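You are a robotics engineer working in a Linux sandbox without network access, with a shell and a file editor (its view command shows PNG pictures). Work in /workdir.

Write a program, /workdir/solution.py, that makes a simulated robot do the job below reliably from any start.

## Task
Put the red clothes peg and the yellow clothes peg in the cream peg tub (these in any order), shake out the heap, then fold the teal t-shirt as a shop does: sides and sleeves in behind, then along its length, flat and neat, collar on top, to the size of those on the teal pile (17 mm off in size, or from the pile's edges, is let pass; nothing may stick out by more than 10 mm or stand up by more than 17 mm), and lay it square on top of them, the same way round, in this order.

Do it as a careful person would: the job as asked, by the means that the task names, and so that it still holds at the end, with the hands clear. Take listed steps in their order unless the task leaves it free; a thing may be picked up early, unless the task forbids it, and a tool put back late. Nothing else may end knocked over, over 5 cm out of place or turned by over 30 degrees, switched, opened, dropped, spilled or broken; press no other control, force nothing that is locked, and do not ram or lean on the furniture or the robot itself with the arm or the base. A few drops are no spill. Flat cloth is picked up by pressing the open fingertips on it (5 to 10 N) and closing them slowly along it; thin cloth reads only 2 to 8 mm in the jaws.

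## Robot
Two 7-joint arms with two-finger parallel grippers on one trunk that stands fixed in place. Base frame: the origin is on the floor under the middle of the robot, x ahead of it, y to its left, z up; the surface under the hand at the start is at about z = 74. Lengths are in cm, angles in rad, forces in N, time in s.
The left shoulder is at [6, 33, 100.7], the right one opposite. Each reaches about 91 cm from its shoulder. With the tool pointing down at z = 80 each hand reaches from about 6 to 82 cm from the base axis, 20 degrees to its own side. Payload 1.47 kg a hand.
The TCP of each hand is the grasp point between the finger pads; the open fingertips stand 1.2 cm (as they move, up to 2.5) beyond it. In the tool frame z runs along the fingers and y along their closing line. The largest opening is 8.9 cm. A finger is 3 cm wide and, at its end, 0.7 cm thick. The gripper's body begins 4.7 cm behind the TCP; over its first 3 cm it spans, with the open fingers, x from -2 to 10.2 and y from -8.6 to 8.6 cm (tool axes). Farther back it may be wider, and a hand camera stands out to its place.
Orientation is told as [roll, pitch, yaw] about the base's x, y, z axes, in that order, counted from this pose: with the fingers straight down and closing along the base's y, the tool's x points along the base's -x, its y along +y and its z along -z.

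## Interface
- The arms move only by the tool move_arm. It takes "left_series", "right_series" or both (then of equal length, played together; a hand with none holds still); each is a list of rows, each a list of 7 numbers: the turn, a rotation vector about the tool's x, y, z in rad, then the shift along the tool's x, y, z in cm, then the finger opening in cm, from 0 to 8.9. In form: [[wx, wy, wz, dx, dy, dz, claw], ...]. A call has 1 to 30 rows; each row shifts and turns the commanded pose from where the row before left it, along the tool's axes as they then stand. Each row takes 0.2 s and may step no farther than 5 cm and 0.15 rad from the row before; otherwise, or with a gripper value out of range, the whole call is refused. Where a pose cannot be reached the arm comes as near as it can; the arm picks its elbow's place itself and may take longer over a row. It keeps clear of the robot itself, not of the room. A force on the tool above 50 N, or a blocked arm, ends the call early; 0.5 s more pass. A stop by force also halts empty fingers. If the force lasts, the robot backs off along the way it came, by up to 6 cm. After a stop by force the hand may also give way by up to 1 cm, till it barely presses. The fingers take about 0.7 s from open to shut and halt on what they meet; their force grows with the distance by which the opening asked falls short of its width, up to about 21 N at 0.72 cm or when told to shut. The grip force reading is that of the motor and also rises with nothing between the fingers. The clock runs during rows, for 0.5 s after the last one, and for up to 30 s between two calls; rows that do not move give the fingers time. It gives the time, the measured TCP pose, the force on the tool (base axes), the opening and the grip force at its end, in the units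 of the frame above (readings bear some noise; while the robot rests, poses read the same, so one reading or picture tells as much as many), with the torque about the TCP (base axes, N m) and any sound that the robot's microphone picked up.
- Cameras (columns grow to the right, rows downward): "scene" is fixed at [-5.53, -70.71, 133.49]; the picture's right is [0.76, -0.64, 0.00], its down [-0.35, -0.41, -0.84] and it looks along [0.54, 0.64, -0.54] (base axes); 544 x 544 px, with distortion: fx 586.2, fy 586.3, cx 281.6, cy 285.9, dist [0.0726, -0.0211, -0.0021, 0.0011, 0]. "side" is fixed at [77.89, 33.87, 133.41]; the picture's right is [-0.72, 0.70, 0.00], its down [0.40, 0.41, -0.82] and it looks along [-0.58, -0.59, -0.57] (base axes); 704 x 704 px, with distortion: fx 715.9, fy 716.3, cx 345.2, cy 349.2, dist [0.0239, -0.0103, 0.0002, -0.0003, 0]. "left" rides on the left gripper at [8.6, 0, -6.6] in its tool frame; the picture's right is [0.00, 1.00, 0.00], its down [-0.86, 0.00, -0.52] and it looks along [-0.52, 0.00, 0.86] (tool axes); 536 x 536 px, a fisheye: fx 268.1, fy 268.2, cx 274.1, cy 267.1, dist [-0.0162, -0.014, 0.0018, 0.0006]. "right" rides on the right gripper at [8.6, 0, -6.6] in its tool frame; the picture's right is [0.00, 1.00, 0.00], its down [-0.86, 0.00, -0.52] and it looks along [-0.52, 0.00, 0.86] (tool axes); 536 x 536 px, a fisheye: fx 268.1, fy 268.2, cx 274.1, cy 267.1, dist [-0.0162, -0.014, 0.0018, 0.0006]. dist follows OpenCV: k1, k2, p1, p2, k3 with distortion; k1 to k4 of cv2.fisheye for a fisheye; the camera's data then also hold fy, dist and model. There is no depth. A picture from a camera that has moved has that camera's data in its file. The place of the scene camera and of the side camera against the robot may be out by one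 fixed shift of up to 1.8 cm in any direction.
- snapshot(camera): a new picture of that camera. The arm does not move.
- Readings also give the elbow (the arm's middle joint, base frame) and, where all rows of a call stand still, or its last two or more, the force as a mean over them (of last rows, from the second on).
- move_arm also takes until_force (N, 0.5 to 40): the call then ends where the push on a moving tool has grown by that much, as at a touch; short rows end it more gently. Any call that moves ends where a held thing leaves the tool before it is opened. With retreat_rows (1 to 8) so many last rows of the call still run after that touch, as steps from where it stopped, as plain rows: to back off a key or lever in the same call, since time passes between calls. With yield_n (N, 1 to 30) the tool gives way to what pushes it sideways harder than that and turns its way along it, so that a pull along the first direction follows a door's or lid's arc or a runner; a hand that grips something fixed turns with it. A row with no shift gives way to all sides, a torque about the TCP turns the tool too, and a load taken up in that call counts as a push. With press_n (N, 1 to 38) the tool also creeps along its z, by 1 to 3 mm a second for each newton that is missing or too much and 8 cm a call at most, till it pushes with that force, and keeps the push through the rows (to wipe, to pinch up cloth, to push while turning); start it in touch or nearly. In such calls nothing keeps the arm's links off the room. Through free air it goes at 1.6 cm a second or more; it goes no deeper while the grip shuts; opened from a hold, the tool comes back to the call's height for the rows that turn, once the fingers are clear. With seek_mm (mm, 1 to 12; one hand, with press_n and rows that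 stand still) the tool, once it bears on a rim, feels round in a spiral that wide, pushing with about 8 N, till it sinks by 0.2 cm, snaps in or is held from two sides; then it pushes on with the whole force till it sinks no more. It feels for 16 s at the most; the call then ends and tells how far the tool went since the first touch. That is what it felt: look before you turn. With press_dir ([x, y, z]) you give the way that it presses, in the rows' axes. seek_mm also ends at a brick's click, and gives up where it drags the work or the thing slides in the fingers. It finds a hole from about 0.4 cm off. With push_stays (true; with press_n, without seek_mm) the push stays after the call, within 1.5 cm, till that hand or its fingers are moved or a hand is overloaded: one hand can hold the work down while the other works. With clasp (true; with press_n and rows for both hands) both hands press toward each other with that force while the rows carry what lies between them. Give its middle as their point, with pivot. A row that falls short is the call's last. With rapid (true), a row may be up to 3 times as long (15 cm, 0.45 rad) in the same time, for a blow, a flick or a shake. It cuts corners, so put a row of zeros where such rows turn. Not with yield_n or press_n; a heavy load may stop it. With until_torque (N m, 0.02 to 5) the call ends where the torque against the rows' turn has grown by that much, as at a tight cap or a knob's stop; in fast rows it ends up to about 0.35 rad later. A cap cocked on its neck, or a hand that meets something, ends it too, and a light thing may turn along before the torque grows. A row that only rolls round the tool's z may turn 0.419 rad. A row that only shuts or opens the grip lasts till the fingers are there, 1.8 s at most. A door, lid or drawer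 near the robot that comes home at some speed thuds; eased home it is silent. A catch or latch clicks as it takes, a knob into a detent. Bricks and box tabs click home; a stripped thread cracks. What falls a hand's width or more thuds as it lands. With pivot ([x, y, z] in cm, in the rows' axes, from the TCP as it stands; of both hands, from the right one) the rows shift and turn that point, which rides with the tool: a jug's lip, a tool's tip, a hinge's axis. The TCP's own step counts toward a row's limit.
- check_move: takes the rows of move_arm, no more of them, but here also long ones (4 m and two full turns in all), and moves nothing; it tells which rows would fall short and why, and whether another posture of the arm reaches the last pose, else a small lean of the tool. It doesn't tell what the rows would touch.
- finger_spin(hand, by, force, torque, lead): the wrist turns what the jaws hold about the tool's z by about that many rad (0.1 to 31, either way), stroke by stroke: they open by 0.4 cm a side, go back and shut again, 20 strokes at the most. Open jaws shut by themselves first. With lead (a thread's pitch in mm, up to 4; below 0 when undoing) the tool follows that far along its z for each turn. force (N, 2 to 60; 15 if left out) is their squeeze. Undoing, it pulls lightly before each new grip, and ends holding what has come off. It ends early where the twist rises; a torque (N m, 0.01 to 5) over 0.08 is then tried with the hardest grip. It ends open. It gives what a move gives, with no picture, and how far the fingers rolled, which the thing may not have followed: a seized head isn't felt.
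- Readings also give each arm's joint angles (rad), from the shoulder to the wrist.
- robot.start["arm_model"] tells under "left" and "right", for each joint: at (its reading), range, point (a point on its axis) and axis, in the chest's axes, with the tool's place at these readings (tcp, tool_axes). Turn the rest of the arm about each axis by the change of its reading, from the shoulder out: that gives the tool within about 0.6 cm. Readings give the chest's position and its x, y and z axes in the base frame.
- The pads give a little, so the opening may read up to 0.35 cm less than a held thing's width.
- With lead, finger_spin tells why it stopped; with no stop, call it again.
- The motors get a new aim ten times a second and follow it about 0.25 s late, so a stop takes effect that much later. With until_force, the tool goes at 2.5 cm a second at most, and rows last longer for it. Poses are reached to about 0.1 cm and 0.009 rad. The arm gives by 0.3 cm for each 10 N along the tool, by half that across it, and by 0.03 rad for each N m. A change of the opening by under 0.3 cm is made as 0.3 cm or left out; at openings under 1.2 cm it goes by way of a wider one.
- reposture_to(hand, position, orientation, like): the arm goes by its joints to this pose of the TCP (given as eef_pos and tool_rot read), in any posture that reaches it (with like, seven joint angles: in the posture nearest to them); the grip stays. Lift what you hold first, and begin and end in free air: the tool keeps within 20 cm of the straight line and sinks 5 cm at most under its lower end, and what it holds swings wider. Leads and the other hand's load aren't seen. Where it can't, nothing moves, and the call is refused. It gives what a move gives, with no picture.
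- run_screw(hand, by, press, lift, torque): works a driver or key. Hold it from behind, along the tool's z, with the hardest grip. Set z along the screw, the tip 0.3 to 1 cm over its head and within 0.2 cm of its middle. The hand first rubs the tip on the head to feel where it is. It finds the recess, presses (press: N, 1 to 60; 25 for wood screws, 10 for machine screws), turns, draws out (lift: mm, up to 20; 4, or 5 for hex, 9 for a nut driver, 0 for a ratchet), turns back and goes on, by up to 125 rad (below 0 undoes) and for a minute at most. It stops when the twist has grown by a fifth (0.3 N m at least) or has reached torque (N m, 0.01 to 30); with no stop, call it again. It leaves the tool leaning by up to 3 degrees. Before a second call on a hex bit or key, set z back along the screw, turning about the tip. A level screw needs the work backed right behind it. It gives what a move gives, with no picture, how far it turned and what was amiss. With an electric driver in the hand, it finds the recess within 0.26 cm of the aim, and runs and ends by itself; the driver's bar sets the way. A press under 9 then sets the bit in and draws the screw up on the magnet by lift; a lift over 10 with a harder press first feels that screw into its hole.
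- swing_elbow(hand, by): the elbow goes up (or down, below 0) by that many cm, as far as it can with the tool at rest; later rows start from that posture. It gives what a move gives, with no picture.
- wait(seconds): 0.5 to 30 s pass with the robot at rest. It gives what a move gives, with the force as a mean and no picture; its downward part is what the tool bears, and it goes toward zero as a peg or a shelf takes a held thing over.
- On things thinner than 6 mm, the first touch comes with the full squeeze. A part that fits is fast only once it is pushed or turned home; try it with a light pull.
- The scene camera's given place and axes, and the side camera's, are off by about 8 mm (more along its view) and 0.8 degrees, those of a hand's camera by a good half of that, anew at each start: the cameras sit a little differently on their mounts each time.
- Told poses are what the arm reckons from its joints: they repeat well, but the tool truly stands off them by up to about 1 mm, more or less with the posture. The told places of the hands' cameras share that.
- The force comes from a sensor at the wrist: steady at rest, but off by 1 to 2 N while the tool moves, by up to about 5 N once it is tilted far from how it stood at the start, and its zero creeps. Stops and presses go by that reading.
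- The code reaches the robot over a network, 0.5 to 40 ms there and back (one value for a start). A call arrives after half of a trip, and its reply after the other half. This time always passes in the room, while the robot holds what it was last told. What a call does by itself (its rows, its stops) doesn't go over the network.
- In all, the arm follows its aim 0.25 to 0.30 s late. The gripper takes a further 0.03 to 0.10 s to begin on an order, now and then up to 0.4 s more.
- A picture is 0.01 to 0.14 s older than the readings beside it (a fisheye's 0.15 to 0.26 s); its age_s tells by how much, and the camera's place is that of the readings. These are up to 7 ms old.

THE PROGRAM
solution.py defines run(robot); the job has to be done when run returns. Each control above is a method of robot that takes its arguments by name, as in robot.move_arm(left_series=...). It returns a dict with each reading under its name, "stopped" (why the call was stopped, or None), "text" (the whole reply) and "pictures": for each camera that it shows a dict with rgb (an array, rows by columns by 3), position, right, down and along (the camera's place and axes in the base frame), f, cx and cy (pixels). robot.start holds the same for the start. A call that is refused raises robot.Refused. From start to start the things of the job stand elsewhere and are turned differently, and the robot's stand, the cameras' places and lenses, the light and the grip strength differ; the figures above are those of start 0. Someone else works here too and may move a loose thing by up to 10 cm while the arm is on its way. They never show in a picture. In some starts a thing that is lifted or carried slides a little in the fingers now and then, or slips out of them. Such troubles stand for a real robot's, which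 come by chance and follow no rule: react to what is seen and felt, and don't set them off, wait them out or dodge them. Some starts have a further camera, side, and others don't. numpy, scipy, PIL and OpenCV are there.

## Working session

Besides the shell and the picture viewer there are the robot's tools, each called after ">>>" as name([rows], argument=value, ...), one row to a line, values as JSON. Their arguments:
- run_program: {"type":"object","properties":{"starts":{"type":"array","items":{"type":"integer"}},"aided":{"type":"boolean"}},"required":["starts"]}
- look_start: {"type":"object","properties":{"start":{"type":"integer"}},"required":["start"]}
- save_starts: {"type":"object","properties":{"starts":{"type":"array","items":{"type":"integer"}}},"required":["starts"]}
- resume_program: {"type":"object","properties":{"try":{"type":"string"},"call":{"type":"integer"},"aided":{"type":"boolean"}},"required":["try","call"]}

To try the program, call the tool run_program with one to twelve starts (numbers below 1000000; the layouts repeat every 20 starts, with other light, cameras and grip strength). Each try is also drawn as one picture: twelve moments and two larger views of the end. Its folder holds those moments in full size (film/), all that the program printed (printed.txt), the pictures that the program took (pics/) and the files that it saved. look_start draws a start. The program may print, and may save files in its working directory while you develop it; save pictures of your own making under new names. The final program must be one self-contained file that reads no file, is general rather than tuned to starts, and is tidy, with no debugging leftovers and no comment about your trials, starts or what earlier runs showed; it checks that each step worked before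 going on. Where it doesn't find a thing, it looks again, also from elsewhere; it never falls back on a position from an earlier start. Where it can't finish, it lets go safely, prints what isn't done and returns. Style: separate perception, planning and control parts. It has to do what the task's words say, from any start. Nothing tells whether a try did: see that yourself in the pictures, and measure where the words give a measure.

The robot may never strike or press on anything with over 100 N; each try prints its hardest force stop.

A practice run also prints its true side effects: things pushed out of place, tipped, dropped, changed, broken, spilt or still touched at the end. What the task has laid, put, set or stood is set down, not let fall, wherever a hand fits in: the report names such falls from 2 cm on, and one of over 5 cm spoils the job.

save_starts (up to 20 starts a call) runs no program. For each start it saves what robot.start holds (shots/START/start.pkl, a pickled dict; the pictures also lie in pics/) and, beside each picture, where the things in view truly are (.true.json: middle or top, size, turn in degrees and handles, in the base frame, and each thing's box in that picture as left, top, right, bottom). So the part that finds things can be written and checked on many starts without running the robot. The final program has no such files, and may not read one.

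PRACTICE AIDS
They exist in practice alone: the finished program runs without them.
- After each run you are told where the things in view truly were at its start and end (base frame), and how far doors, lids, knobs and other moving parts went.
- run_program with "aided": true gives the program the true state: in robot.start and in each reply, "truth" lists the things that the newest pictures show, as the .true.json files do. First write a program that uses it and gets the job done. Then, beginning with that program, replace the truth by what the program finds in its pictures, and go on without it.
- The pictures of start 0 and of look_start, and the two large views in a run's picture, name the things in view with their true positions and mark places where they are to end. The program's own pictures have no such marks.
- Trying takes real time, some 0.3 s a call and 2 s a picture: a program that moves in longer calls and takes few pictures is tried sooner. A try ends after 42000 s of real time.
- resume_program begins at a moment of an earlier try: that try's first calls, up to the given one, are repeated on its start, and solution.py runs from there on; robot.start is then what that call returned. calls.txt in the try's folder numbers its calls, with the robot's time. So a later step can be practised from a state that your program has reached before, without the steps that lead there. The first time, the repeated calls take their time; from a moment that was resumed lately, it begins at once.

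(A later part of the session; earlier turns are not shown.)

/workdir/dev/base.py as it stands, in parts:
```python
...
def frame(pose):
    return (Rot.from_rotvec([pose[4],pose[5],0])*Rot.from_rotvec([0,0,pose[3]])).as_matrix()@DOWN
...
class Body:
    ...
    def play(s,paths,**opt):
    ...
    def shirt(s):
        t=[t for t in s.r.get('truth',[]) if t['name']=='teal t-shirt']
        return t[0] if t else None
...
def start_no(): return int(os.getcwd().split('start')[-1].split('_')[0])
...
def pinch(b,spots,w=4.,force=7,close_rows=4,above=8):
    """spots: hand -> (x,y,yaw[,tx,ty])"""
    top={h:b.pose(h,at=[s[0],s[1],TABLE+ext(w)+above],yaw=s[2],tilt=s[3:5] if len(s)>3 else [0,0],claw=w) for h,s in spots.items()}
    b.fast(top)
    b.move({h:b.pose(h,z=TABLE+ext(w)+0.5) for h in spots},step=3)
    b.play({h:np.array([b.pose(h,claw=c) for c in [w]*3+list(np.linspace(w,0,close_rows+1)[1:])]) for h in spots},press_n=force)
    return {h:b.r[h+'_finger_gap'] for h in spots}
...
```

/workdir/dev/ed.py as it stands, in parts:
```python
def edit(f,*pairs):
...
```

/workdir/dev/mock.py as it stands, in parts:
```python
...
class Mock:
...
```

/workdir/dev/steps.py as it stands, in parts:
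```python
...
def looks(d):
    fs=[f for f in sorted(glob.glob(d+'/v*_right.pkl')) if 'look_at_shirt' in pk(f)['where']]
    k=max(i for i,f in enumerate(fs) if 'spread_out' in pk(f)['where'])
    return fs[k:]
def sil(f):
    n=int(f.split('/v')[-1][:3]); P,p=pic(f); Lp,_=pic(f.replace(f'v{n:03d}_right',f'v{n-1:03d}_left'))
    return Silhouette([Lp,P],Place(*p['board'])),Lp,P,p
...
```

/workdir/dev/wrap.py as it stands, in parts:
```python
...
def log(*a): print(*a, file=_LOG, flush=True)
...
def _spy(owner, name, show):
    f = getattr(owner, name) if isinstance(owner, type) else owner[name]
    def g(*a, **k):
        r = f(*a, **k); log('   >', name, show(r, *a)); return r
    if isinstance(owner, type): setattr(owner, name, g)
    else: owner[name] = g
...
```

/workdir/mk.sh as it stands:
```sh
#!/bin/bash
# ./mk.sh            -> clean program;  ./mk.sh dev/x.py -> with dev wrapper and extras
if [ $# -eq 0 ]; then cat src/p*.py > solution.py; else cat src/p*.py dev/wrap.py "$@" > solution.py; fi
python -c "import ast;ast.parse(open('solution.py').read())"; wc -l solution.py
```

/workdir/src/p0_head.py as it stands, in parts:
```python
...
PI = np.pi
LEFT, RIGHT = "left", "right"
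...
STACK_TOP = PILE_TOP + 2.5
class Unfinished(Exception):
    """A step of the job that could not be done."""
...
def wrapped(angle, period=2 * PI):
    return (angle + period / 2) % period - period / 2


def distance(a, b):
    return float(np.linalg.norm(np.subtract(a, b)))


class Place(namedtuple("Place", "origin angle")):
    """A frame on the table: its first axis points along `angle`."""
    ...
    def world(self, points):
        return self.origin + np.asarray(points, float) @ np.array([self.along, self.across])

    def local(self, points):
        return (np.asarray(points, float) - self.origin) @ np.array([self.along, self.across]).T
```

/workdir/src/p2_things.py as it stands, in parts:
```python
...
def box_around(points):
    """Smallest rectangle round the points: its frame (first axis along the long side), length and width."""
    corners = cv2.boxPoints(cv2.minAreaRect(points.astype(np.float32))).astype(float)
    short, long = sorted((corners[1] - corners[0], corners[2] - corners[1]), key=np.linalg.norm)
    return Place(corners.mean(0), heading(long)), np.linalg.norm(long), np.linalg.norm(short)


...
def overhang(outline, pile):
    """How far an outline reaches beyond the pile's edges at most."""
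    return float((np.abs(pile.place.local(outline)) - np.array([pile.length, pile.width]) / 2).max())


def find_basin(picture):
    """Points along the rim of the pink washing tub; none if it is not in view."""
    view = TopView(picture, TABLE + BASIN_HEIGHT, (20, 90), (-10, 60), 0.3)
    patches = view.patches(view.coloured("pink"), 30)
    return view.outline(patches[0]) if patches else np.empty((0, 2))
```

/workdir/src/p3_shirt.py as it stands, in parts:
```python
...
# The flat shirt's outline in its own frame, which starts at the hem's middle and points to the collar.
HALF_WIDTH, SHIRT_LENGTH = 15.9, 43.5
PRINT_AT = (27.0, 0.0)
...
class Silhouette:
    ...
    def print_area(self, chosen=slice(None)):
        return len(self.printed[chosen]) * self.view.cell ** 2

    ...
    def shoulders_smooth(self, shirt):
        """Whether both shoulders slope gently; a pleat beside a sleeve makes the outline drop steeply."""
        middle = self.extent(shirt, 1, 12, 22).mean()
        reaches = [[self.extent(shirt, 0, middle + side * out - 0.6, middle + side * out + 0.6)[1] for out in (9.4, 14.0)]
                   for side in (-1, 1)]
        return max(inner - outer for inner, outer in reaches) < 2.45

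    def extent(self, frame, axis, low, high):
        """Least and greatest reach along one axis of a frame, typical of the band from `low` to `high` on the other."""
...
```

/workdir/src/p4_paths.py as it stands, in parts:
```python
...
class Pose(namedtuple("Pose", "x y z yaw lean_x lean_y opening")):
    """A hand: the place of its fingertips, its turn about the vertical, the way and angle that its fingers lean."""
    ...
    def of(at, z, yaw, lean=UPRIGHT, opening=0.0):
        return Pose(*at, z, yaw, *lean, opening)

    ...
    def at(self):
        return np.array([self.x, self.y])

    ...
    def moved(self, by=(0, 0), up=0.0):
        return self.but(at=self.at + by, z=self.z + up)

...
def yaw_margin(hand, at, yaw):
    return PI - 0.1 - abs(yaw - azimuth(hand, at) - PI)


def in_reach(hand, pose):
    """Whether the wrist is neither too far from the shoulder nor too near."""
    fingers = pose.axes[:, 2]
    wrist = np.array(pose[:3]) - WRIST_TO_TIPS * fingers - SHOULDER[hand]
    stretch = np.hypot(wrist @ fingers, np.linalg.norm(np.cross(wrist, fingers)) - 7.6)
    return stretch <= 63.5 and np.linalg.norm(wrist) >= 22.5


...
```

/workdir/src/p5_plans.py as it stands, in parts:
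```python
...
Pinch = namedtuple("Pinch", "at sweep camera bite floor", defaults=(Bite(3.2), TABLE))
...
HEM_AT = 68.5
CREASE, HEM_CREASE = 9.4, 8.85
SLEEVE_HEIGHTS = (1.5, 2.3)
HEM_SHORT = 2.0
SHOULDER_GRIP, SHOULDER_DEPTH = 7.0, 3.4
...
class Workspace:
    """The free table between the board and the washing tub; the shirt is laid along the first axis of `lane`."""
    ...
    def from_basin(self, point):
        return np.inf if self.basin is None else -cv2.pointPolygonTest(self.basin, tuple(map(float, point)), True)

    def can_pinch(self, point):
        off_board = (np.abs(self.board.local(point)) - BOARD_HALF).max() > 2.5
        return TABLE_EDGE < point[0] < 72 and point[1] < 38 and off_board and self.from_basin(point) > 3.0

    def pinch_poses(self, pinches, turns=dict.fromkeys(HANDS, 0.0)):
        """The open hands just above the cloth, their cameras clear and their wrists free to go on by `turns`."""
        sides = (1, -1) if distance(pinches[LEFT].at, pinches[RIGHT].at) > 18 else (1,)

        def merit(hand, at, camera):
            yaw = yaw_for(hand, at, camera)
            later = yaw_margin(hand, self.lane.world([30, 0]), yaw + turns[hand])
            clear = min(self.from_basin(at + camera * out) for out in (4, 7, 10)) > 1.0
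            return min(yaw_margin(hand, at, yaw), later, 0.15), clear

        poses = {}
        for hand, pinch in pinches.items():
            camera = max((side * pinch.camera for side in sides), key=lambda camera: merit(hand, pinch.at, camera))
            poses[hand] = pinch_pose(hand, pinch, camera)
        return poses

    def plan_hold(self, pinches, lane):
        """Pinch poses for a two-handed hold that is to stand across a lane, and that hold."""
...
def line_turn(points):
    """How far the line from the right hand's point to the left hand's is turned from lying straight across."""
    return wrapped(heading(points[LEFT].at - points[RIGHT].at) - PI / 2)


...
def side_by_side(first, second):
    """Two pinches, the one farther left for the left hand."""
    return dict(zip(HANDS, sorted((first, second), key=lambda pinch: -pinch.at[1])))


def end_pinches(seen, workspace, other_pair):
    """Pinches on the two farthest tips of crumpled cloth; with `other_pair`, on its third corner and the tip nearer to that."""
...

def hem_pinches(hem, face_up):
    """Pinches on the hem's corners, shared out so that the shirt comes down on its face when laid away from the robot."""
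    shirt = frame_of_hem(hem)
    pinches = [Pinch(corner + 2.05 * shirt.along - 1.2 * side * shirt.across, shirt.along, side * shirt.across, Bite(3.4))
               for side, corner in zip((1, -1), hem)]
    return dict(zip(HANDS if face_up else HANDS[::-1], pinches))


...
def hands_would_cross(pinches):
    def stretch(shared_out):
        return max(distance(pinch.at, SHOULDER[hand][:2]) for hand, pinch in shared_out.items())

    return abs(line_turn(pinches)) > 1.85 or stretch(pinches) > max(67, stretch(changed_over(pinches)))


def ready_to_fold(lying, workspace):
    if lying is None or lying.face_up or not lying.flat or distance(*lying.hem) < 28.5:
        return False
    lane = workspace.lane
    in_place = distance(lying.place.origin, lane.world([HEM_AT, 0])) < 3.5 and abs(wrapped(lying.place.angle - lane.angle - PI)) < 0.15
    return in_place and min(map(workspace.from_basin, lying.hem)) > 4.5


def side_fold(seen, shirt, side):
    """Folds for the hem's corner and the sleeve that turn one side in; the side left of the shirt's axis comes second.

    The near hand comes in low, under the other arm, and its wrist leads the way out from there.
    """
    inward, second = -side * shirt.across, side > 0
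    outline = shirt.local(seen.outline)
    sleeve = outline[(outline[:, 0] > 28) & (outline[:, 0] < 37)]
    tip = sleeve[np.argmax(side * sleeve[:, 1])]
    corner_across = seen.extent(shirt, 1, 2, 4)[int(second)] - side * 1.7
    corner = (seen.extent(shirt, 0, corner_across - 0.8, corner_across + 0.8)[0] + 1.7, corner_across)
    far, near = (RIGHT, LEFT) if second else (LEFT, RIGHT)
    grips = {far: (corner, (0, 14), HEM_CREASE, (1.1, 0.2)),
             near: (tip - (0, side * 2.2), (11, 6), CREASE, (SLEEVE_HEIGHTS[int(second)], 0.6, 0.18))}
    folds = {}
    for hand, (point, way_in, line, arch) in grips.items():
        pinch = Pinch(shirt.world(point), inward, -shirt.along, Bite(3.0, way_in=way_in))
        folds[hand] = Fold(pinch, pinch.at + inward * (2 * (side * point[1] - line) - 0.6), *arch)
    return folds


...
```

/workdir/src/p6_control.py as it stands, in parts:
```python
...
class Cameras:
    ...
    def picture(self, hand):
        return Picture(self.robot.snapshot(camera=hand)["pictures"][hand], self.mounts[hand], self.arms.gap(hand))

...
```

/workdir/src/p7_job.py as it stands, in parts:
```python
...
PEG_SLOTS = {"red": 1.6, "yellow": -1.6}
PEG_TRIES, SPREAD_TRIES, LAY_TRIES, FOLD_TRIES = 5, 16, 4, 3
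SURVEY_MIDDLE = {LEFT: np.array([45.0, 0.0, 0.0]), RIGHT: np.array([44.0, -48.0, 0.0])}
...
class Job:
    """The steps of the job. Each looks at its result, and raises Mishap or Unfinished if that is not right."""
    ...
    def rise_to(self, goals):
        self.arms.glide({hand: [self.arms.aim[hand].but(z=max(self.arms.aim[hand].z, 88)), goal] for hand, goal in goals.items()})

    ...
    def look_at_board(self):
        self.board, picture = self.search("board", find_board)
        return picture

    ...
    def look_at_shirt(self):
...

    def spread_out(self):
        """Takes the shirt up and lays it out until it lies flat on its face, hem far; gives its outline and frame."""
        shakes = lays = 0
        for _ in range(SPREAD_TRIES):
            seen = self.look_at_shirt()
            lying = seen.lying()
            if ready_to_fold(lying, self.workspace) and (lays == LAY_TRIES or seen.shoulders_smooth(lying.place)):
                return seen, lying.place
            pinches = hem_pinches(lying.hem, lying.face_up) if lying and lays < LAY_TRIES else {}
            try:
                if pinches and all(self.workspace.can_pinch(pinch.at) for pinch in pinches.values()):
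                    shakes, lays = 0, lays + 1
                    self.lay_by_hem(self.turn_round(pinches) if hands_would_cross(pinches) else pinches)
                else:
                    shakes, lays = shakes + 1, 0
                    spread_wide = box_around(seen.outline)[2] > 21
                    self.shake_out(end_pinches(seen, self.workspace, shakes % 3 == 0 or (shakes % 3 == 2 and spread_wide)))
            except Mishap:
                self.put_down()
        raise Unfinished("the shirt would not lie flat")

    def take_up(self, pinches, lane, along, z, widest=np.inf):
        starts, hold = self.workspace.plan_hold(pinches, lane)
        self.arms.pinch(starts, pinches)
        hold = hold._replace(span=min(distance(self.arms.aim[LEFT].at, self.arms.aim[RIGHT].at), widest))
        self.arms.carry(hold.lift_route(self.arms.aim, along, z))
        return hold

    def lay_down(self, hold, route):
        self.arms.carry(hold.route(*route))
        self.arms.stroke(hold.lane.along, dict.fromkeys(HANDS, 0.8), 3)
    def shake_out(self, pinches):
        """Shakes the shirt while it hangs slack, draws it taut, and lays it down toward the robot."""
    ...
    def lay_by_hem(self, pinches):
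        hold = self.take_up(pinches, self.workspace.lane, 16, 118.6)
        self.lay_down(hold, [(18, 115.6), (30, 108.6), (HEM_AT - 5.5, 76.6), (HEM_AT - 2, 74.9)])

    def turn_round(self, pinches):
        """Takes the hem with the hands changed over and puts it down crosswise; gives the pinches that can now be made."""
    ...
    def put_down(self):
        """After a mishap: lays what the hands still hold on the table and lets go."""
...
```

View /workdir/pics/t.png

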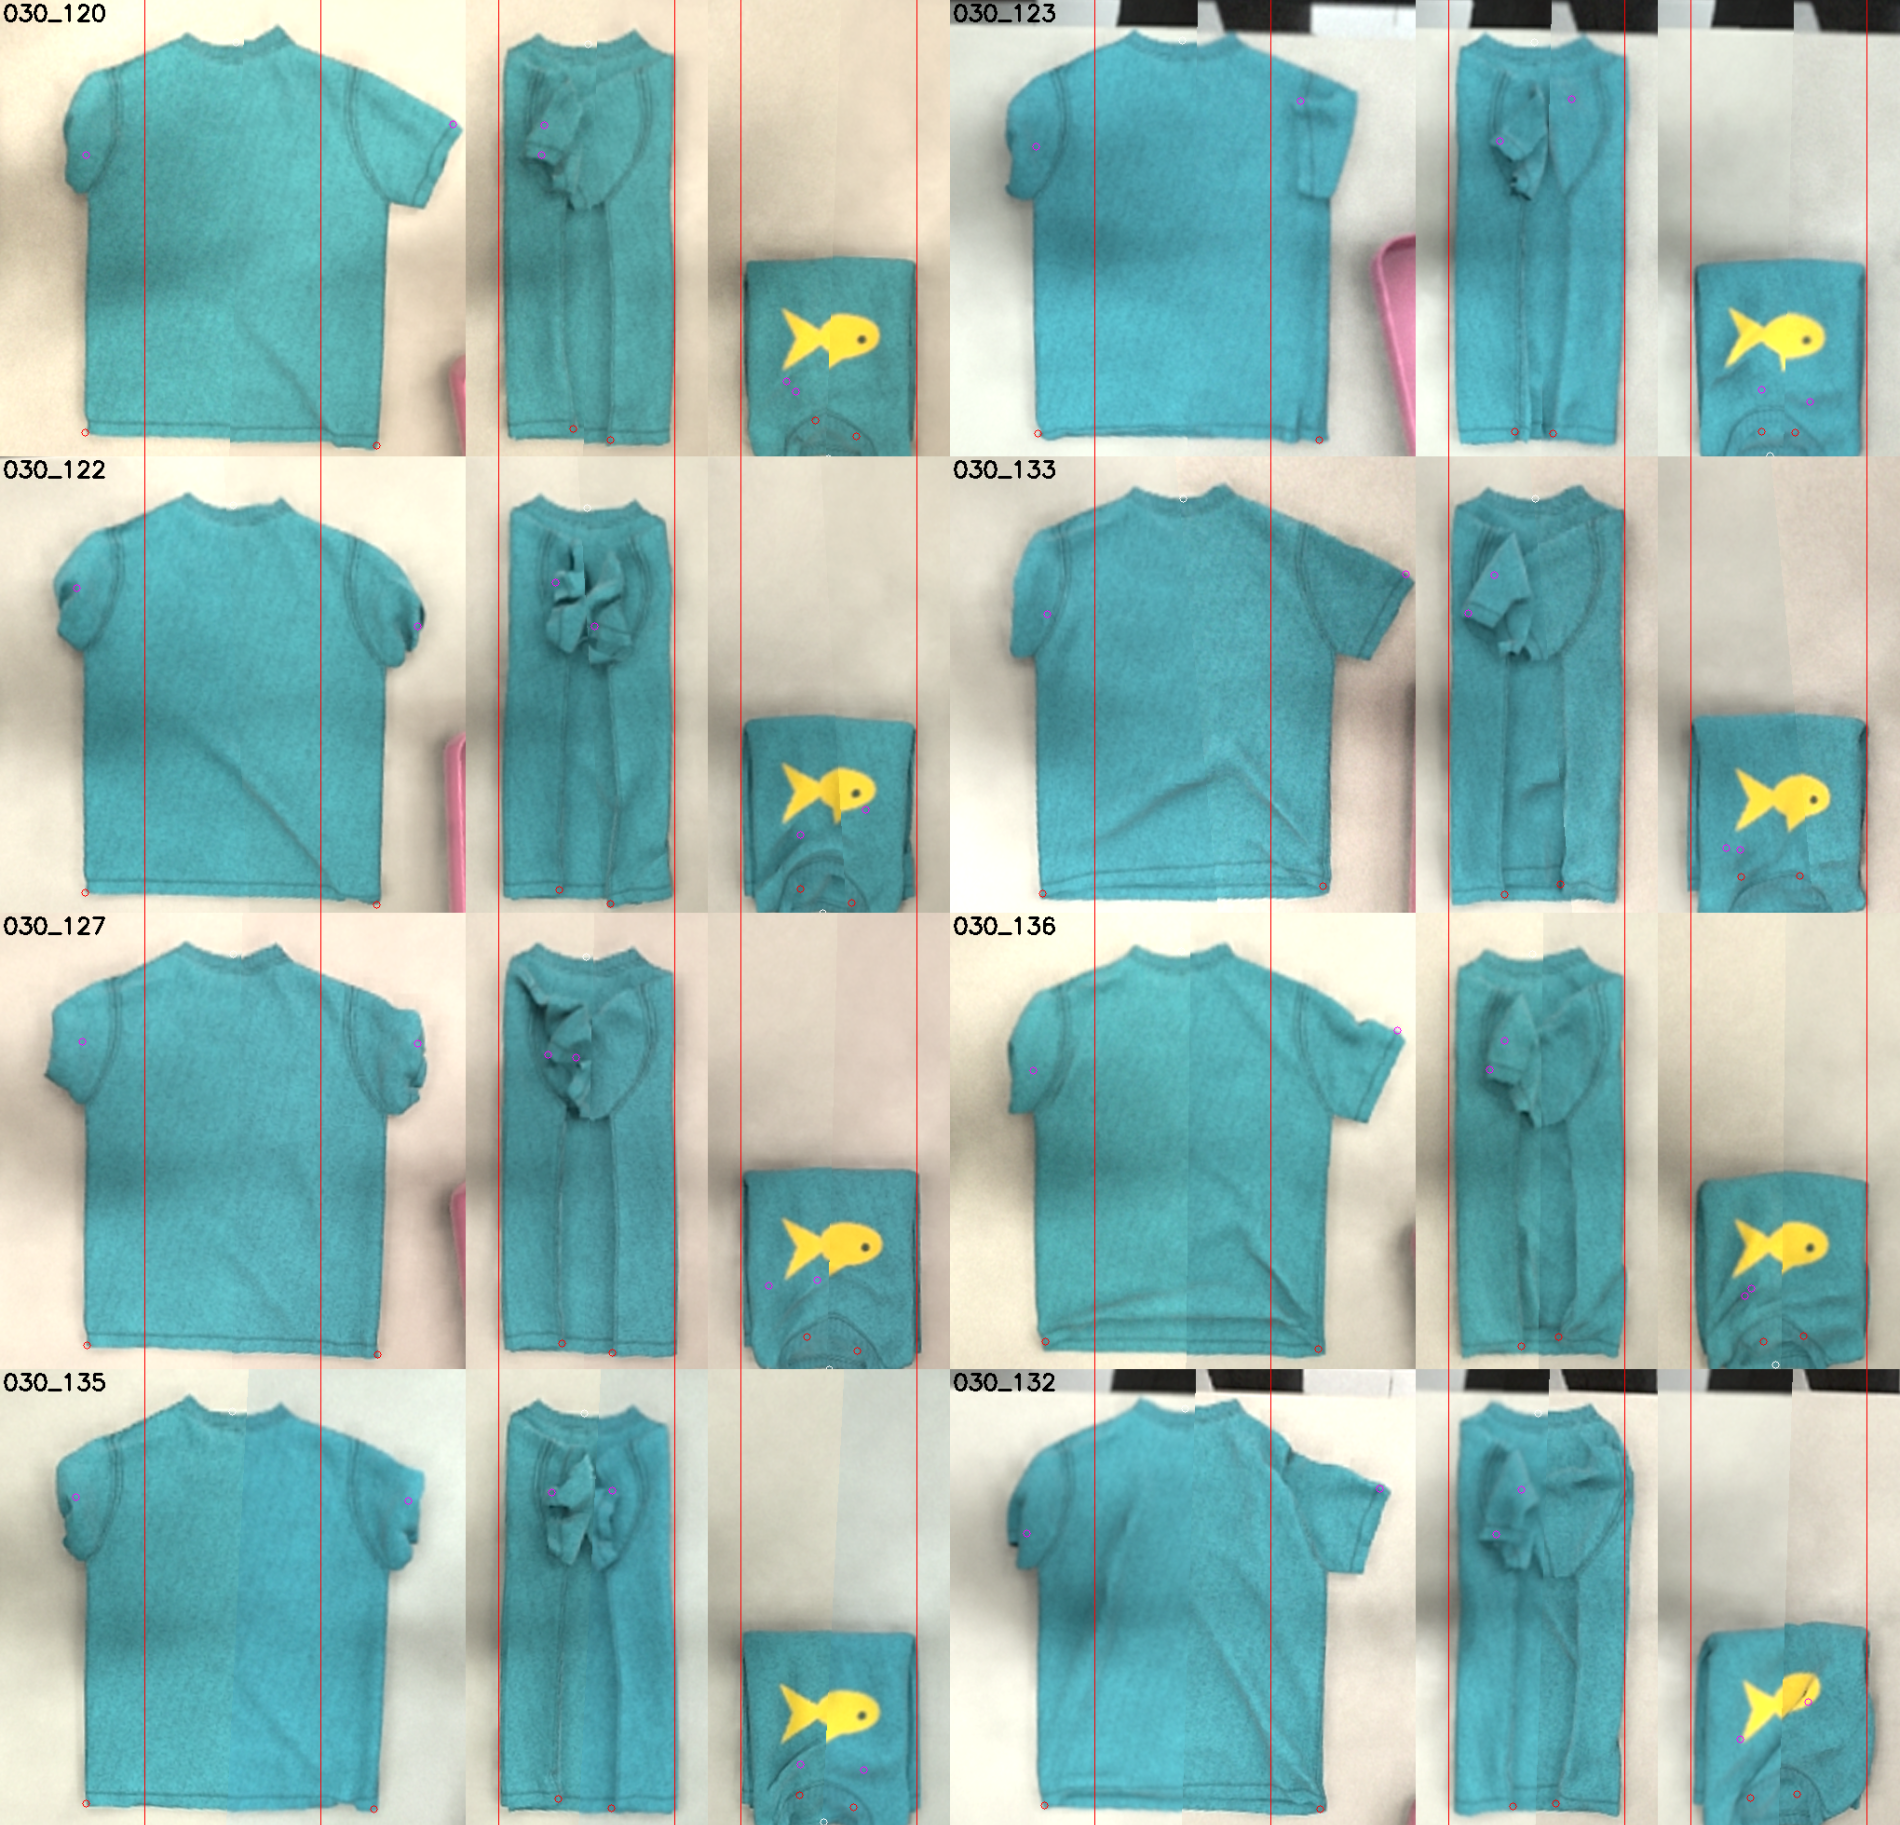

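```bash
cd /workdir; cat > /tmp/e.py <<'E'
exec(open('dev/ed.py').read())
edit('src/p5_plans.py',
('CREASE, HEM_CREASE = 9.4, 8.85','CREASE, HEM_CREASE = 9.2, 8.7'),
('HEM_SHORT = 2.0','HEM_SHORT = 1.4'),
('''def hem_pinches(hem, face_up):''','''def sleeve_tip(seen, shirt, side):
    """The outermost point of a sleeve, in the shirt's frame."""
    outline = shirt.local(seen.outline)
    sleeve = outline[(outline[:, 0] > 28) & (outline[:, 0] < 37)]
    return sleeve[np.argmax(side * sleeve[:, 1])]


def sleeve_pinches(seen, shirt):
    return side_by_side(*[Pinch(shirt.world(sleeve_tip(seen, shirt, side) - (0, side * 1.4)), np.zeros(2), side * shirt.across)
                          for side in (-1, 1)])


def hem_pinches(hem, face_up):'''),
('''def ready_to_fold(lying, workspace):''','''def side_fold(''','''def lies_in_lane(seen, lying, lane):
    """Whether the shirt lies on its face at full length, with its hem at the lane's far end."""
    if lying is None or lying.face_up or lying.place.local(seen.outline)[:, 0].max() < 37:
        return False
    return distance(lying.place.origin, lane.world([HEM_AT, 0])) < 3.5 and abs(wrapped(lying.place.angle - lane.angle - PI)) < 0.15


def can_be_folded(lying, workspace):
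    return lying.flat and distance(*lying.hem) > 28.5 and min(map(workspace.from_basin, lying.hem)) > 4.5


'''),
('''    outline = shirt.local(seen.outline)
    sleeve = outline[(outline[:, 0] > 28) & (outline[:, 0] < 37)]
    tip = sleeve[np.argmax(side * sleeve[:, 1])]
    corner_across''','''    corner_across'''),
('near: (tip - (0, side * 2.2), (11, 6)','near: (sleeve_tip(seen, shirt, side) - (0, side * 2.2), (11, 6)'),
('''    def pinch_poses(self''','''    def can_take(self, pinches):
        return all(self.can_pinch(pinch.at) for pinch in pinches.values())

    def pinch_poses(self'''))
edit('src/p7_job.py',
('PEG_TRIES, SPREAD_TRIES, LAY_TRIES, FOLD_TRIES = 5, 16, 4, 3','PEG_TRIES, SPREAD_TRIES, LAY_TRIES, FOLD_TRIES = 5, 20, 3, 4'),
('''    def spread_out(self):''','''    def take_up(''','''    def spread_out(self):
        """Shakes the shirt and lays it out until it lies flat on its face, hem far; gives its outline and frame.

        Swinging it round shifts its front against its back, so after that it is shaken again, by the sleeves.
        """
        shakes, lays, swung = 0, 0, False
        for tries_left in range(SPREAD_TRIES, 0, -1):
            seen = self.look_at_shirt()
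            lying, workspace = seen.lying(), self.workspace
            in_lane = lies_in_lane(seen, lying, workspace.lane)
            if in_lane and can_be_folded(lying, workspace):
                if tries_left < SPREAD_TRIES / 2 or (not swung and seen.shoulders_smooth(lying.place)):
                    return seen, lying.place
            hem = lying and hem_pinches(lying.hem, lying.face_up)
            try:
                if in_lane and workspace.can_take(sleeve_pinches(seen, lying.place)):
                    shakes, lays, swung = 0, 0, False
                    self.shake_out(sleeve_pinches(seen, lying.place))
                elif hem and lays < LAY_TRIES and workspace.can_take(hem):
                    shakes, lays, swung = 0, lays + 1, abs(line_turn(hem)) > 0.6
                    self.lay_by_hem(self.turn_round(hem) if hands_would_cross(hem) else hem)
                else:
                    shakes, lays = shakes + 1, 0
                    spread_wide = box_around(seen.outline)[2] > 21
                    self.shake_out(end_pinches(seen, workspace, shakes % 3 == 0 or (shakes % 3 == 2 and spread_wide)))
            except Mishap:
                self.put_down()
        raise Unfinished("the shirt would not lie flat")

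'''))
E
cat dev/ed.py; python /tmp/e.py; ./mk.sh; grep -n "def side_fold" -B3 -A20 src/p5_plans.py; grep -n "def outward" -A10 src/p3_shirt.py; cat dev/mock.py
```

```text
def edit(f,*pairs):
    s=open(f).read()
    for p in pairs:
        if len(p)==2:
            assert s.count(p[0])==1,(f,p[0],s.count(p[0])); s=s.replace(*p)
        else:
            a=s.index(p[0]); b=s.index(p[1],a) if p[1] else len(s); s=s[:a]+p[2]+s[b:]
    open(f,'w').write(s)
1436 solution.py
165-    return lying.flat and distance(*lying.hem) > 28.5 and min(map(workspace.from_basin, lying.hem)) > 4.5
166-
167-
168:def side_fold(seen, shirt, side):
169-    """Folds for the hem's corner and the sleeve that turn one side in; the side left of the shirt's axis comes second.
170-
171-    The near hand comes in low, under the other arm, and its wrist leads the way out from there.
172-    """
173-    inward, second = -side * shirt.across, side > 0
174-    corner_across = seen.extent(shirt, 1, 2, 4)[int(second)] - side * 1.7
175-    corner = (seen.extent(shirt, 0, corner_across - 0.8, corner_across + 0.8)[0] + 1.7, corner_across)
176-    far, near = (RIGHT, LEFT) if second else (LEFT, RIGHT)
177-    grips = {far: (corner, (0, 14), HEM_CREASE, (1.1, 0.2)),
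178-             near: (sleeve_tip(seen, shirt, side) - (0, side * 2.2), (11, 6), CREASE, (SLEEVE_HEIGHTS[int(second)], 0.6, 0.18))}
179-    folds = {}
180-    for hand, (point, way_in, line, arch) in grips.items():
181-        pinch = Pinch(shirt.world(point), inward, -shirt.along, Bite(3.0, way_in=way_in))
182-        folds[hand] = Fold(pinch, pinch.at + inward * (2 * (side * point[1] - line) - 0.6), *arch)
183-    return folds
184-
185-
186-def collar_reach(seen, frame):
187-    """How far the neck's two points lie along a frame that points to the collar."""
188-    return np.mean([seen.extent(frame, 0, across - 0.6, across + 0.6)[1] for across in (-5.3, 5.3)])
101:    def outward(self, tip):
102-        """The way in which a corner of the outline points."""
103-        near = self.points[np.linalg.norm(self.points - tip, axis=1) < 4.5]
104-        return unit(tip - near.mean(0))
import os,sys,pickle,numpy as np
from scipy.spatial.transform import Rotation as R
src=open('/workdir/solution.py').read()
class Refused(Exception): pass
class Mock:
    Refused=Refused
    def __init__(s):
        s.start=pickle.load(open('/workdir/shots/0/start.pkl','rb')); s.r={k:v for k,v in s.start.items() if k!='pictures'}; s.r['stopped']=None; s.r['text']=''
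        s.pic={h:pickle.load(open(f'/workdir/runs/011_start0/v_t4_right.pkl' if h=='right' else '/workdir/runs/007_start0/v_flat_left.pkl','rb')) for h in ('left','right')}
        s.pic['right']=pickle.load(open('/workdir/runs/008_start1/v_b0_right.pkl','rb'))
    def move_arm(s,**k):
        D=np.diag([-1.,1,-1]); s.r=dict(s.r)
        for h in ('left','right'):
            rows=k.get(h+'_series')
            if rows is None: continue
            assert 1<=len(rows)<=30
            A=R.from_euler('xyz',s.r[h+'_tool_rot']).as_matrix()@D; p=np.array(s.r[h+'_eef_pos'])
            m=3 if k.get('rapid') else 1
            for r in rows:
                if np.linalg.norm(r[:3])>.15*m or np.linalg.norm(r[3:6])>5*m or not 0<=r[6]<=8.9: raise Refused(str(np.round(r,2)))
                p=p+A@r[3:6]; A=A@R.from_rotvec(r[:3]).as_matrix()
            s.r[h+'_eef_pos']=p.tolist(); s.r[h+'_tool_rot']=R.from_matrix(A@D).as_euler('xyz').tolist(); s.r[h+'_finger_gap']=round(max(r[6],.3),2)
        s.r['time']=round(s.r['time']+.2*len(rows or k['left_series'])+.5,1)
        return s.r
    def reposture_to(s,**k): return s.r
    def check_move(s,**k): return dict(text='ok')
    def snapshot(s,camera): return dict(pictures={camera:s.pic[camera]})
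for n in sys.argv[1:]:
    os.makedirs(f'/tmp/mock_start{n}',exist_ok=True); os.chdir(f'/tmp/mock_start{n}')
    g={}; exec(compile(src,'solution.py','exec'),g); g['calibrate_mount']=lambda s:np.zeros(6)
    g['run'](Mock())
```

```bash
cd /workdir; cat > dev/sl.py <<'E'
exec(open('/workdir/dev/steps.py').read().split("if __name__=='__main__':\n    run")[0])
for d in sorted(glob.glob('runs/0[23][0149]_start1[0-9][0-9]')+glob.glob('runs/017_start1*')):
    if d[5:8] not in ('017','021','030'): continue
    try: fs=looks(d)
    except Exception: continue
    S,Lp,P,p=sil(fs[0]); ly=S.lying()
    if ly is None: continue
    W=Workspace(Place(*p['board']),find_basin(Lp))
    if not lies_in_lane(S,ly,W.lane): print(d,'not in lane'); continue
    pi=sleeve_pinches(S,ly.place); st,h=W.plan_hold(pi,W.lane)
    print(d[5:],can_be_folded(ly,W),S.shoulders_smooth(ly.place),W.can_take(pi),[(q.at.round(1).tolist(),round(st[k].yaw,2),round(h.yaws[k],2),round(yaw_margin(k,q.at,st[k].yaw),2),bool(in_reach(k,st[k]))) for k,q in pi.items()],round(W.from_basin(pi[LEFT].at),1))
E
python dev/sl.py | sed 's/np.float64//g'
```

```text
017_start100 True True True [([33.6, 19.8], 4.74, (4.71), 0.99, True), ([40.3, -19.8], 1.6, (1.57), 1.13, True)] 23.6
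017_start102 True True True [([37.8, 18.1], 4.61, (4.62), 1.13, True), ([33.4, -21.6], 1.47, (1.48), 0.97, True)] 14.4
017_start103 True True True [([36.8, 19.5], 4.65, (4.68), 1.12, True), ([33.7, -24.9], 1.51, (1.54), 1.13, True)] 9.9
017_start104 True True True [([37.6, 20.2], 4.68, (4.7), 1.11, True), ([37.5, -20.5], 1.54, (1.56), 1.06, True)] 17.9
017_start106 True True True [([34.4, 19.9], 4.74, (4.71), 1.01, True), ([34.3, -24.4], 1.6, (1.57), 1.2, True)] 28.7
017_start107 True True True [([35.1, 18.6], 4.73, (4.71), 0.99, True), ([39.6, -20.1], 1.59, (1.57), 1.12, True)] 15.5
017_start109 True True True [([34.9, 20.2], 4.7, (4.7), 1.07, True), ([39.6, -19.5], 1.56, (1.56), 1.08, True)] 18.5
017_start110 True True True [([34.3, 18.9], 4.77, (4.71), 0.95, True), ([41.6, -21.0], 1.63, (1.57), 1.2, True)] 10.3
017_start112 True True True [([34.2, 19.9], 4.73, (4.71), 1.02, True), ([35.8, -20.1], 1.58, (1.57), 1.08, True)] 30.6
017_start113 True True True [([37.3, 18.1], 4.56, (4.58), 1.18, True), ([30.8, -26.4], 1.42, (1.44), 1.05, True)] 10.6
017_start118 True True True [([40.1, 14.7], 4.57, (4.52), 1.12, True), ([37.1, -26.7], 1.43, (1.38), 1.12, True)] 13.2
017_start119 True True True [([34.4, 19.9], 4.74, (4.71), 1.01, True), ([35.4, -19.2], 1.6, (1.57), 1.06, True)] 22.0
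021_start100 True True True [([38.6, 18.9], 4.72, (4.71), 1.05, True), ([38.7, -20.1], 1.58, (1.57), 1.1, True)] 19.0
021_start101 True True True [([36.9, 20.1], 4.7, (4.71), 1.08, True), ([40.5, -20.1], 1.56, (1.57), 1.1, True)] 12.0
021_start102 True True True [([41.6, 14.7], 4.62, (4.61), 1.09, True), ([37.8, -23.7], 1.48, (1.47), 1.09, True)] 11.4
021_start104 True True True [([35.8, 17.4], 4.75, (4.7), 0.95, True), ([34.7, -22.6], 1.61, (1.56), 1.16, True)] 20.0
021_start105 True True True [([35.0, 18.6], 4.74, (4.69), 0.99, True), ([39.9, -20.4], 1.59, (1.55), 1.14, True)] 18.4
021_start108 True True True [([36.9, 18.0], 4.68, (4.66), 1.05, True), ([34.8, -21.0], 1.54, (1.52), 1.05, True)] 15.1
021_start109 True True True [([36.3, 16.8], 4.73, (4.7), 0.96, True), ([35.2, -20.5], 1.59, (1.56), 1.08, True)] 17.7
021_start110 True True True [([35.7, 19.8], 4.71, (4.71), 1.05, True), ([39.8, -19.8], 1.57, (1.57), 1.09, True)] 8.7
021_start111 True False True [([38.1, 14.8], 4.6, (4.62), 1.07, True), ([37.8, -21.9], 1.46, (1.48), 1.02, True)] 15.3
021_start112 True False True [([35.7, 20.1], 4.72, (4.71), 1.05, True), ([37.9, -20.2], 1.58, (1.57), 1.1, True)] 29.1
021_start113 True True True [([36.7, 16.3], 4.6, (4.59), 1.09, True), ([35.3, -21.9], 1.46, (1.45), 0.99, True)] 11.4
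021_start117 True True True [([35.7, 18.6], 4.73, (4.69), 1.0, True), ([34.5, -20.5], 1.58, (1.55), 1.07, True)] 9.9
030_start120 True True True [([34.4, 20.1], 4.75, (4.71), 1.01, True), ([35.7, -19.5], 1.61, (1.57), 1.08, True)] 22.9
030_start122 True True True [([38.9, 14.1], 4.66, (4.62), 1.01, True), ([33.4, -22.5], 1.51, (1.48), 1.05, True)] 13.8
030_start123 True True True [([31.1, 12.7], 4.74, (4.68), 0.77, True), ([36.9, -21.9], 1.59, (1.54), 1.15, True)] 17.1
030_start126 True True True [([34.0, 19.5], 4.75, (4.71), 0.98, True), ([34.3, -23.7], 1.61, (1.57), 1.19, True)] 29.0
030_start127 True True True [([37.1, 16.9], 4.74, (4.71), 0.97, True), ([39.3, -20.8], 1.59, (1.57), 1.14, True)] 14.0
030_start132 True False True [([34.4, 17.7], 4.74, (4.71), 0.94, True), ([38.8, -20.4], 1.6, (1.57), 1.13, True)] 30.8
030_start133 True True True [([38.3, 16.3], 4.62, (4.58), 1.09, True), ([39.4, -24.1], 1.48, (1.44), 1.12, True)] 10.0
030_start134 True False True [([35.9, 18.7], 4.72, (4.71), 1.02, True), ([41.2, -19.6], 1.58, (1.57), 1.12, True)] 13.9
030_start135 True True True [([31.9, 15.7], 4.76, (4.71), 0.83, True), ([34.3, -20.7], 1.62, (1.57), 1.11, True)] 32.9
030_start136 True True True [([35.1, 19.3], 4.72, (4.71), 1.02, True), ([36.9, -20.1], 1.58, (1.57), 1.08, True)] 19.2
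030_start138 True True True [([39.1, 15.7], 4.56, (4.53), 1.14, True), ([31.1, -25.6], 1.42, (1.39), 1.03, True)] 14.0
030_start139 True True True [([34.4, 19.2], 4.74, (4.71), 0.99, True), ([41.1, -20.7], 1.6, (1.57), 1.16, True)] 22.1
```

```bash
cd /workdir; cat > /tmp/e.py <<'E'
exec(open('dev/ed.py').read())
edit('src/p5_plans.py',
('def sleeve_tip(','def hem_pinches(','''def sleeve_pinches(seen, shirt):
    """Pinches on both sleeves of the spread shirt, level with each other."""
    edges = seen.extent(shirt, 1, SLEEVES_AT - 1, SLEEVES_AT + 1)
    return side_by_side(*[Pinch(shirt.world([SLEEVES_AT, edge - side * 1.8]), np.zeros(2), side * shirt.across)
                          for side, edge in zip((-1, 1), edges)])


'''),
('''    corner_across = seen''','''    outline = shirt.local(seen.outline)
    sleeve = outline[(outline[:, 0] > 28) & (outline[:, 0] < 37)]
    tip = sleeve[np.argmax(side * sleeve[:, 1])]
    corner_across = seen'''),
('near: (sleeve_tip(seen, shirt, side) - (0, side * 2.2), (11, 6)','near: (tip - (0, side * 2.2), (11, 6)'))
edit('src/p3_shirt.py',('HALF_WIDTH, SHIRT_LENGTH = 15.9, 43.5','HALF_WIDTH, SHIRT_LENGTH, SLEEVES_AT = 15.9, 43.5, 33.0'))
E
python /tmp/e.py; python dev/sl.py | sed 's/np.float64//g' | cut -c1-140 | tail -14
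cat > dev/b7.py <<'E'

_spy(globals(), 'squared_up', lambda r, *a: r)
_spy(globals(), 'overhang', lambda r, *a: r)
_spy(globals(), 'packet_is_neat', lambda r, *a: r)
_spy(globals(), 'sleeve_pinches', lambda r, *a: [p.at for p in r.values()])
_spy(Silhouette, 'shoulders_smooth', lambda r, *a: r)
_tp = Job.trace_pile
def trace_pile(self, pile, top):
    global OUTLINE
    OUTLINE = o = _tp(self, pile, top); n = self.arms.robot.n
    pickle.dump(dict(outline=o, pile=(tuple(pile.place), pile.length, pile.width)), open(f'p{n:03d}.pk', 'wb'))
    return o
Job.trace_pile = trace_pile
_su = squared_up
def squared_up(*a):
    global PILE; PILE = _su(*a); return PILE
_stack = Job.stack
def stack(self, *a):
    ok = _stack(self, *a); pile = PILE.place; log('MAIN DONE', ok); self.look_at_board()
    low = ORDER.index(start_no()) % 2; W = PILE.width / 2
    along, across = pile.local(OUTLINE).T; done = 0
    for side in (-1, 1):
        over = {at: (side * across[np.abs(along - at) < 1.5]).max() - W for at in (-9.5, -6.5, -3.5, -0.5, 2.5, 5.5, 8.5)}
        places = sorted(sorted([at for at in over if over[at] > 0.45], key=lambda at: -over[at])[:3]); log('NUDGE', side, low, {k: round(v, 2) for k, v in over.items()}, places)
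        path = []
        for at in places:
            z, stop = (78.4, W + 0.95) if low and at < 1 else (79.2, W + 0.5)
            out = W + over[at] + 1.4
            path += [Pose.of(pile.world([at, side * v]), h, pile.angle + PI) for v, h in ((out, 82), (out, z + 0.6), (out - .1, z), ((out + stop) / 2, z), (stop, z), (stop, z), (stop + .3, z), (out, z + .3), (out, 82))]
        if path:
            self.rise_to({RIGHT: path[0].moved(up=3)}); self.arms.play({RIGHT: path}); self.cameras.picture(RIGHT); done += 1
    if done:
        log('AFTER EXTRA', overhang(self.trace_pile(PILE, STACK_TOP), PILE)); self.look_at_board()
    return ok
Job.stack = stack
Job.put_pegs_away = lambda self: None
Job.put_board_back = lambda self: None
ORDER = [151, 153, 154, 132, 134, 152, 143, 148, 171, 174, 141, 145]
def variant(n): log('VAR', n)
_neat = packet_is_neat
packet_is_neat = lambda seen, shirt: _neat(seen, shirt) or seen.print_area() > 35
MOST_OVERHANG = 9
FOLD_TRIES = 1
BUDGET = 9500
E
./mk.sh dev/b7.py; python dev/mock.py 151; tail -5 /tmp/mock_start151/log.txt | cut -c1-200; cat dev/dry5.py
```

```text
021_start113 True True True [([37.4, 15.6], 4.6, (4.59), 1.08, True), ([33.2, -21.1], 1.46, (1.45), 0.94, True)] 11.0
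021_start117 True True True [([34.4, 17.5], 4.73, (4.69), 0.96, True), ([35.0, -20.0], 1.58, (1.55), 1.06, True)] 11.5
030_start120 True True True [([34.3, 19.5], 4.75, (4.71), 0.99, True), ([35.6, -19.0], 1.61, (1.57), 1.06, True)] 23.2
030_start122 True True True [([35.9, 12.6], 4.66, (4.62), 0.93, True), ([33.9, -22.0], 1.51, (1.48), 1.04, True)] 17.1
030_start123 True True True [([35.0, 11.9], 4.74, (4.68), 0.82, True), ([35.8, -21.5], 1.59, (1.54), 1.12, True)] 13.7
030_start126 True True True [([34.2, 18.9], 4.75, (4.71), 0.97, True), ([35.8, -22.8], 1.61, (1.57), 1.18, True)] 28.8
030_start127 True True True [([35.0, 16.2], 4.74, (4.71), 0.92, True), ([35.9, -20.0], 1.59, (1.57), 1.08, True)] 16.2
030_start132 True False True [([35.1, 17.0], 4.74, (4.71), 0.94, True), ([36.2, -19.7], 1.6, (1.57), 1.09, True)] 30.2
030_start133 True True True [([38.6, 15.7], 4.62, (4.58), 1.08, True), ([34.9, -23.1], 1.48, (1.44), 1.05, True)] 9.9
030_start134 True False True [([36.0, 18.1], 4.72, (4.71), 1.0, True), ([36.4, -17.9], 1.58, (1.57), 1.02, True)] 14.1
030_start135 True True True [([34.6, 15.0], 4.76, (4.71), 0.86, True), ([36.3, -20.0], 1.62, (1.57), 1.11, True)] 30.6
030_start136 True True True [([35.3, 18.7], 4.72, (4.71), 1.01, True), ([35.7, -19.5], 1.58, (1.57), 1.06, True)] 19.1
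030_start138 True True True [([38.2, 15.4], 4.56, (4.53), 1.12, True), ([32.0, -25.2], 1.42, (1.39), 1.03, True)] 14.8
030_start139 True True True [([34.9, 18.7], 4.74, (4.71), 0.98, True), ([36.1, -19.1], 1.6, (1.57), 1.07, True)] 21.7
1561 solution.py
CRASH
    def snapshot(s,camera): return dict(pictures={camera:s.pic[camera]})
                                                         ~~~~~^^^^^^^^
KeyError: 'side'

END 0
Proxy.close_ups = False
Proxy.outside = lambda s, t: None
Arms.holding = lambda s: [h for h in HANDS if s.aim[h].opening == 0]
_play = Arms.play
def _dry_play(s, paths, **o):
    o.pop('press_n', None)
    return _play(s, paths, **o)
Arms.play = _dry_play
Arms.gap = (lambda g: lambda s, h: .7 if getattr(s, 'aim', {}).get(h) is not None and s.aim[h].opening == 0 else g(s, h))(Arms.gap)
CASES = [((68.3, 2.0), (40.3, 15.0), -.152), ((69, 3), (39.5, 16.0), -.15), ((69, 5), (41, 15.0), -.12), ((68, 2.5), (41, 14), -.15), ((68.3, 2.0), (40.3, 15.0), -.152), ((69.5, 2.7), (42, 15.3), -.146), ((70, 1.5), (41.5, 16.5), -.17), ((68.3, 4.5), (40, 15), -.15)]
def main(p):
    job = Job(p); job.look_at_board(); job.board_home = job.board; job.look_at_shirt(); log('lane', job.workspace.lane)
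    k = ORDER.index(start_no()); lean = 0
    for L, R, ang in (CASES[:4], CASES[4:], CASES[3::-1], CASES[:3:-1])[k]:
        shirt = Place(np.zeros(2), PI + ang); inward = shirt.across; folds = {}
        for hand, at, way_in, d, height, ln in ((LEFT, L, (0, 14), 10, 1.1, .2), (RIGHT, R, (11, 6), 21, 1.5, .6)):
            pinch = Pinch(np.array(at) + 1.5 * inward, inward, -shirt.along, Bite(3.0, way_in=way_in), TABLE + .3)
            folds[hand] = Fold(pinch, pinch.at + inward * d, height + 6, ln, .18 * (hand == RIGHT))
        pp = Workspace.pinch_poses
        def leaned(s, pinches):
            r = pp(s, pinches); r[RIGHT] = r[RIGHT].but(lean=r[RIGHT].lean - shirt.along * lean); return r
        Workspace.pinch_poses = leaned
        log('CASE', L, R, lean)
        try: job.fold_over(folds, 10, 2)
        except Mishap: job.arms.let_go(); job.look_at_shirt()
        Workspace.pinch_poses = pp
ORDER = [18, 38, 58, 78]
BUDGET = 900
```

```bash
cd /workdir; cat > dev/mock2.py <<'E'
"""mock2.py start : runs solution.py on pictures of 030_start133, chosen by what asks for them"""
import glob
exec(open('/workdir/dev/mock.py').read().split("for n in sys.argv")[0])
ps=[(f,pickle.load(open(f,'rb'))) for f in sorted(glob.glob('/workdir/runs/030_start133/v*.pkl'))]
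def of(tag,cam,no=()): return [p for f,p in ps if p['where'][-1]==tag and f.endswith(cam+'.pkl') and not any(x in p['where'] for x in no)]
seq={(t,c):of(t,c) for t in ('look_at_shirt','trace_pile','survey') for c in ('left','right')}
for c in ('left','right'):
    s=seq['look_at_shirt',c]; seq['look_at_shirt',c]=s[:4]+[s[4] if 0 else s[3]]*0+[s[1]]*0+s[3:]
seq['look_at_board','right']=of('look_at_board','right')
mounts={c:[p for f,p in ps if f.endswith(c+'.pkl')][-1]['mount'] for c in ('left','right')}
def snap(s,camera):
    f=sys._getframe(1); names=[]
    while f: names.append(f.f_code.co_name); f=f.f_back
    tag=next((n for n in names if (n,camera) in seq),None)
    if camera not in mounts: return dict(pictures={camera:s.start['pictures'][camera]})
    q=seq[tag,camera] if tag else seq['look_at_shirt',camera][-1:]
    return dict(pictures={camera:q.pop(0) if len(q)>1 else q[0]})
Mock.snapshot=snap
n=sys.argv[1]; os.makedirs(f'/tmp/mock_start{n}',exist_ok=True); os.chdir(f'/tmp/mock_start{n}')
g={}; exec(compile(src,'solution.py','exec'),g)
def cal(s,h,shots): s.mounts[h]=mounts[h]
g['Cameras'].calibrate=cal
_g=g['Arms'].gap; g['Arms'].gap=lambda s,h: .7 if h in s.aim and s.aim[h].opening==0 else _g(s,h)
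sm=g['Silhouette'].shoulders_smooth
g['run'](Mock())
E
python dev/mock2.py 151; grep -v "^#" /tmp/mock_start151/log.txt | cut -c1-220 | tail -50
```

```text
VAR 151
   > find_board Place(origin=array([ 40.22, -53.04]), angle=np.float64(-0.11248962134131028))
   > lying None
   > end_pinches (False, [array([35.35,  0.09]), array([ 51.06, -14.17])])
   > lying ('UP', 'hem', 30.5, array([53.7 , -5.78]), -0.049)
   > hands_would_cross ('TURN', [array([ 50.96, -19.7 ]), array([52.34,  8.35])])
   > lying ('dn', 'FLAT', 30.4, array([69.3, -9.9]), -0.094)
   > sleeve_pinches [array([38.58, 15.68]), array([ 34.9 , -23.07])]
   > sleeve_pinches [array([38.58, 15.68]), array([ 34.9 , -23.07])]
   > lying ('dn', 'FLAT', 30.4, array([69.3, -9.9]), -0.094)
   > shoulders_smooth True
   > side_fold (-1, [array([-15.67,  15.47]), array([-15.65,  15.73]), array([-21.08,  18.28]), array([-23.23,  17.76])])
   > side_fold (1, [array([-8.58, 15.43]), array([-8.98, 15.61]), array([-8.88, 18.28]), array([-9.03, 17.76])])
   > length_fold (0, [array([-8.58,  9.21]), array([-8.98,  9.26]), array([-8.88,  9.02]), array([-8.96,  9.07])])
   > packet_frame ((Place(origin=array([61.23, -9.53]), angle=-0.13730331447824184), np.float64(22.52730731818036)), 'len', array([-11.28,  10.78]), array([-10.84,  11.75]), 'w', array([-9.36,  9.47]), array([-9.18,  9.1
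   > packet_is_neat True
   > find_board Place(origin=array([ 40.28, -53.28]), angle=np.float64(-0.10992583455537469))
   > find_pile Pile(place=Place(origin=array([ 39.01, -59.88]), angle=-0.0906597039119652), length=np.float64(22.61129981118768), width=np.float64(18.64583385823228))
   > find_board Place(origin=array([ 43.35, -37.22]), angle=np.float64(-0.11710072560658309))
   > find_pile Pile(place=Place(origin=array([ 42.05, -43.36]), angle=-0.10487653690111669), length=np.float64(22.360667117769292), width=np.float64(18.631277958929356))
   > squared_up Pile(place=Place(origin=array([ 42.27, -43.62]), angle=np.float64(-0.10169581675612017)), length=np.float64(22.434512606474524), width=np.float64(17.97202827428076))
   > packet_frame ((Place(origin=array([61.13, -9.47]), angle=-0.13649689736956105), np.float64(22.380435770273756)), 'len', array([-11.19,  10.89]), array([-10.82,  11.66]), 'w', array([-9.32,  9.41]), array([-9.1 ,  9.
   > overhang 1.2811429829223027
MAIN DONE True
   > find_board Place(origin=array([ 43.36, -36.97]), angle=np.float64(-0.10808218335709321))
NUDGE -1 0 {-9.5: np.float64(1.28), -6.5: np.float64(1.2), -3.5: np.float64(1.21), -0.5: np.float64(1.07), 2.5: np.float64(0.55), 5.5: np.float64(0.06), 8.5: np.float64(0.04)} [-9.5, -6.5, -3.5]
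NUDGE 1 0 {-9.5: np.float64(0.72), -6.5: np.float64(0.69), -3.5: np.float64(0.61), -0.5: np.float64(0.46), 2.5: np.float64(0.23), 5.5: np.float64(0.32), 8.5: np.float64(0.38)} [-9.5, -6.5, -3.5]
   > overhang 1.57755834661328
AFTER EXTRA 1.57755834661328
   > find_board Place(origin=array([ 43.13, -36.78]), angle=np.float64(-0.10533386785890894))
END 3
```

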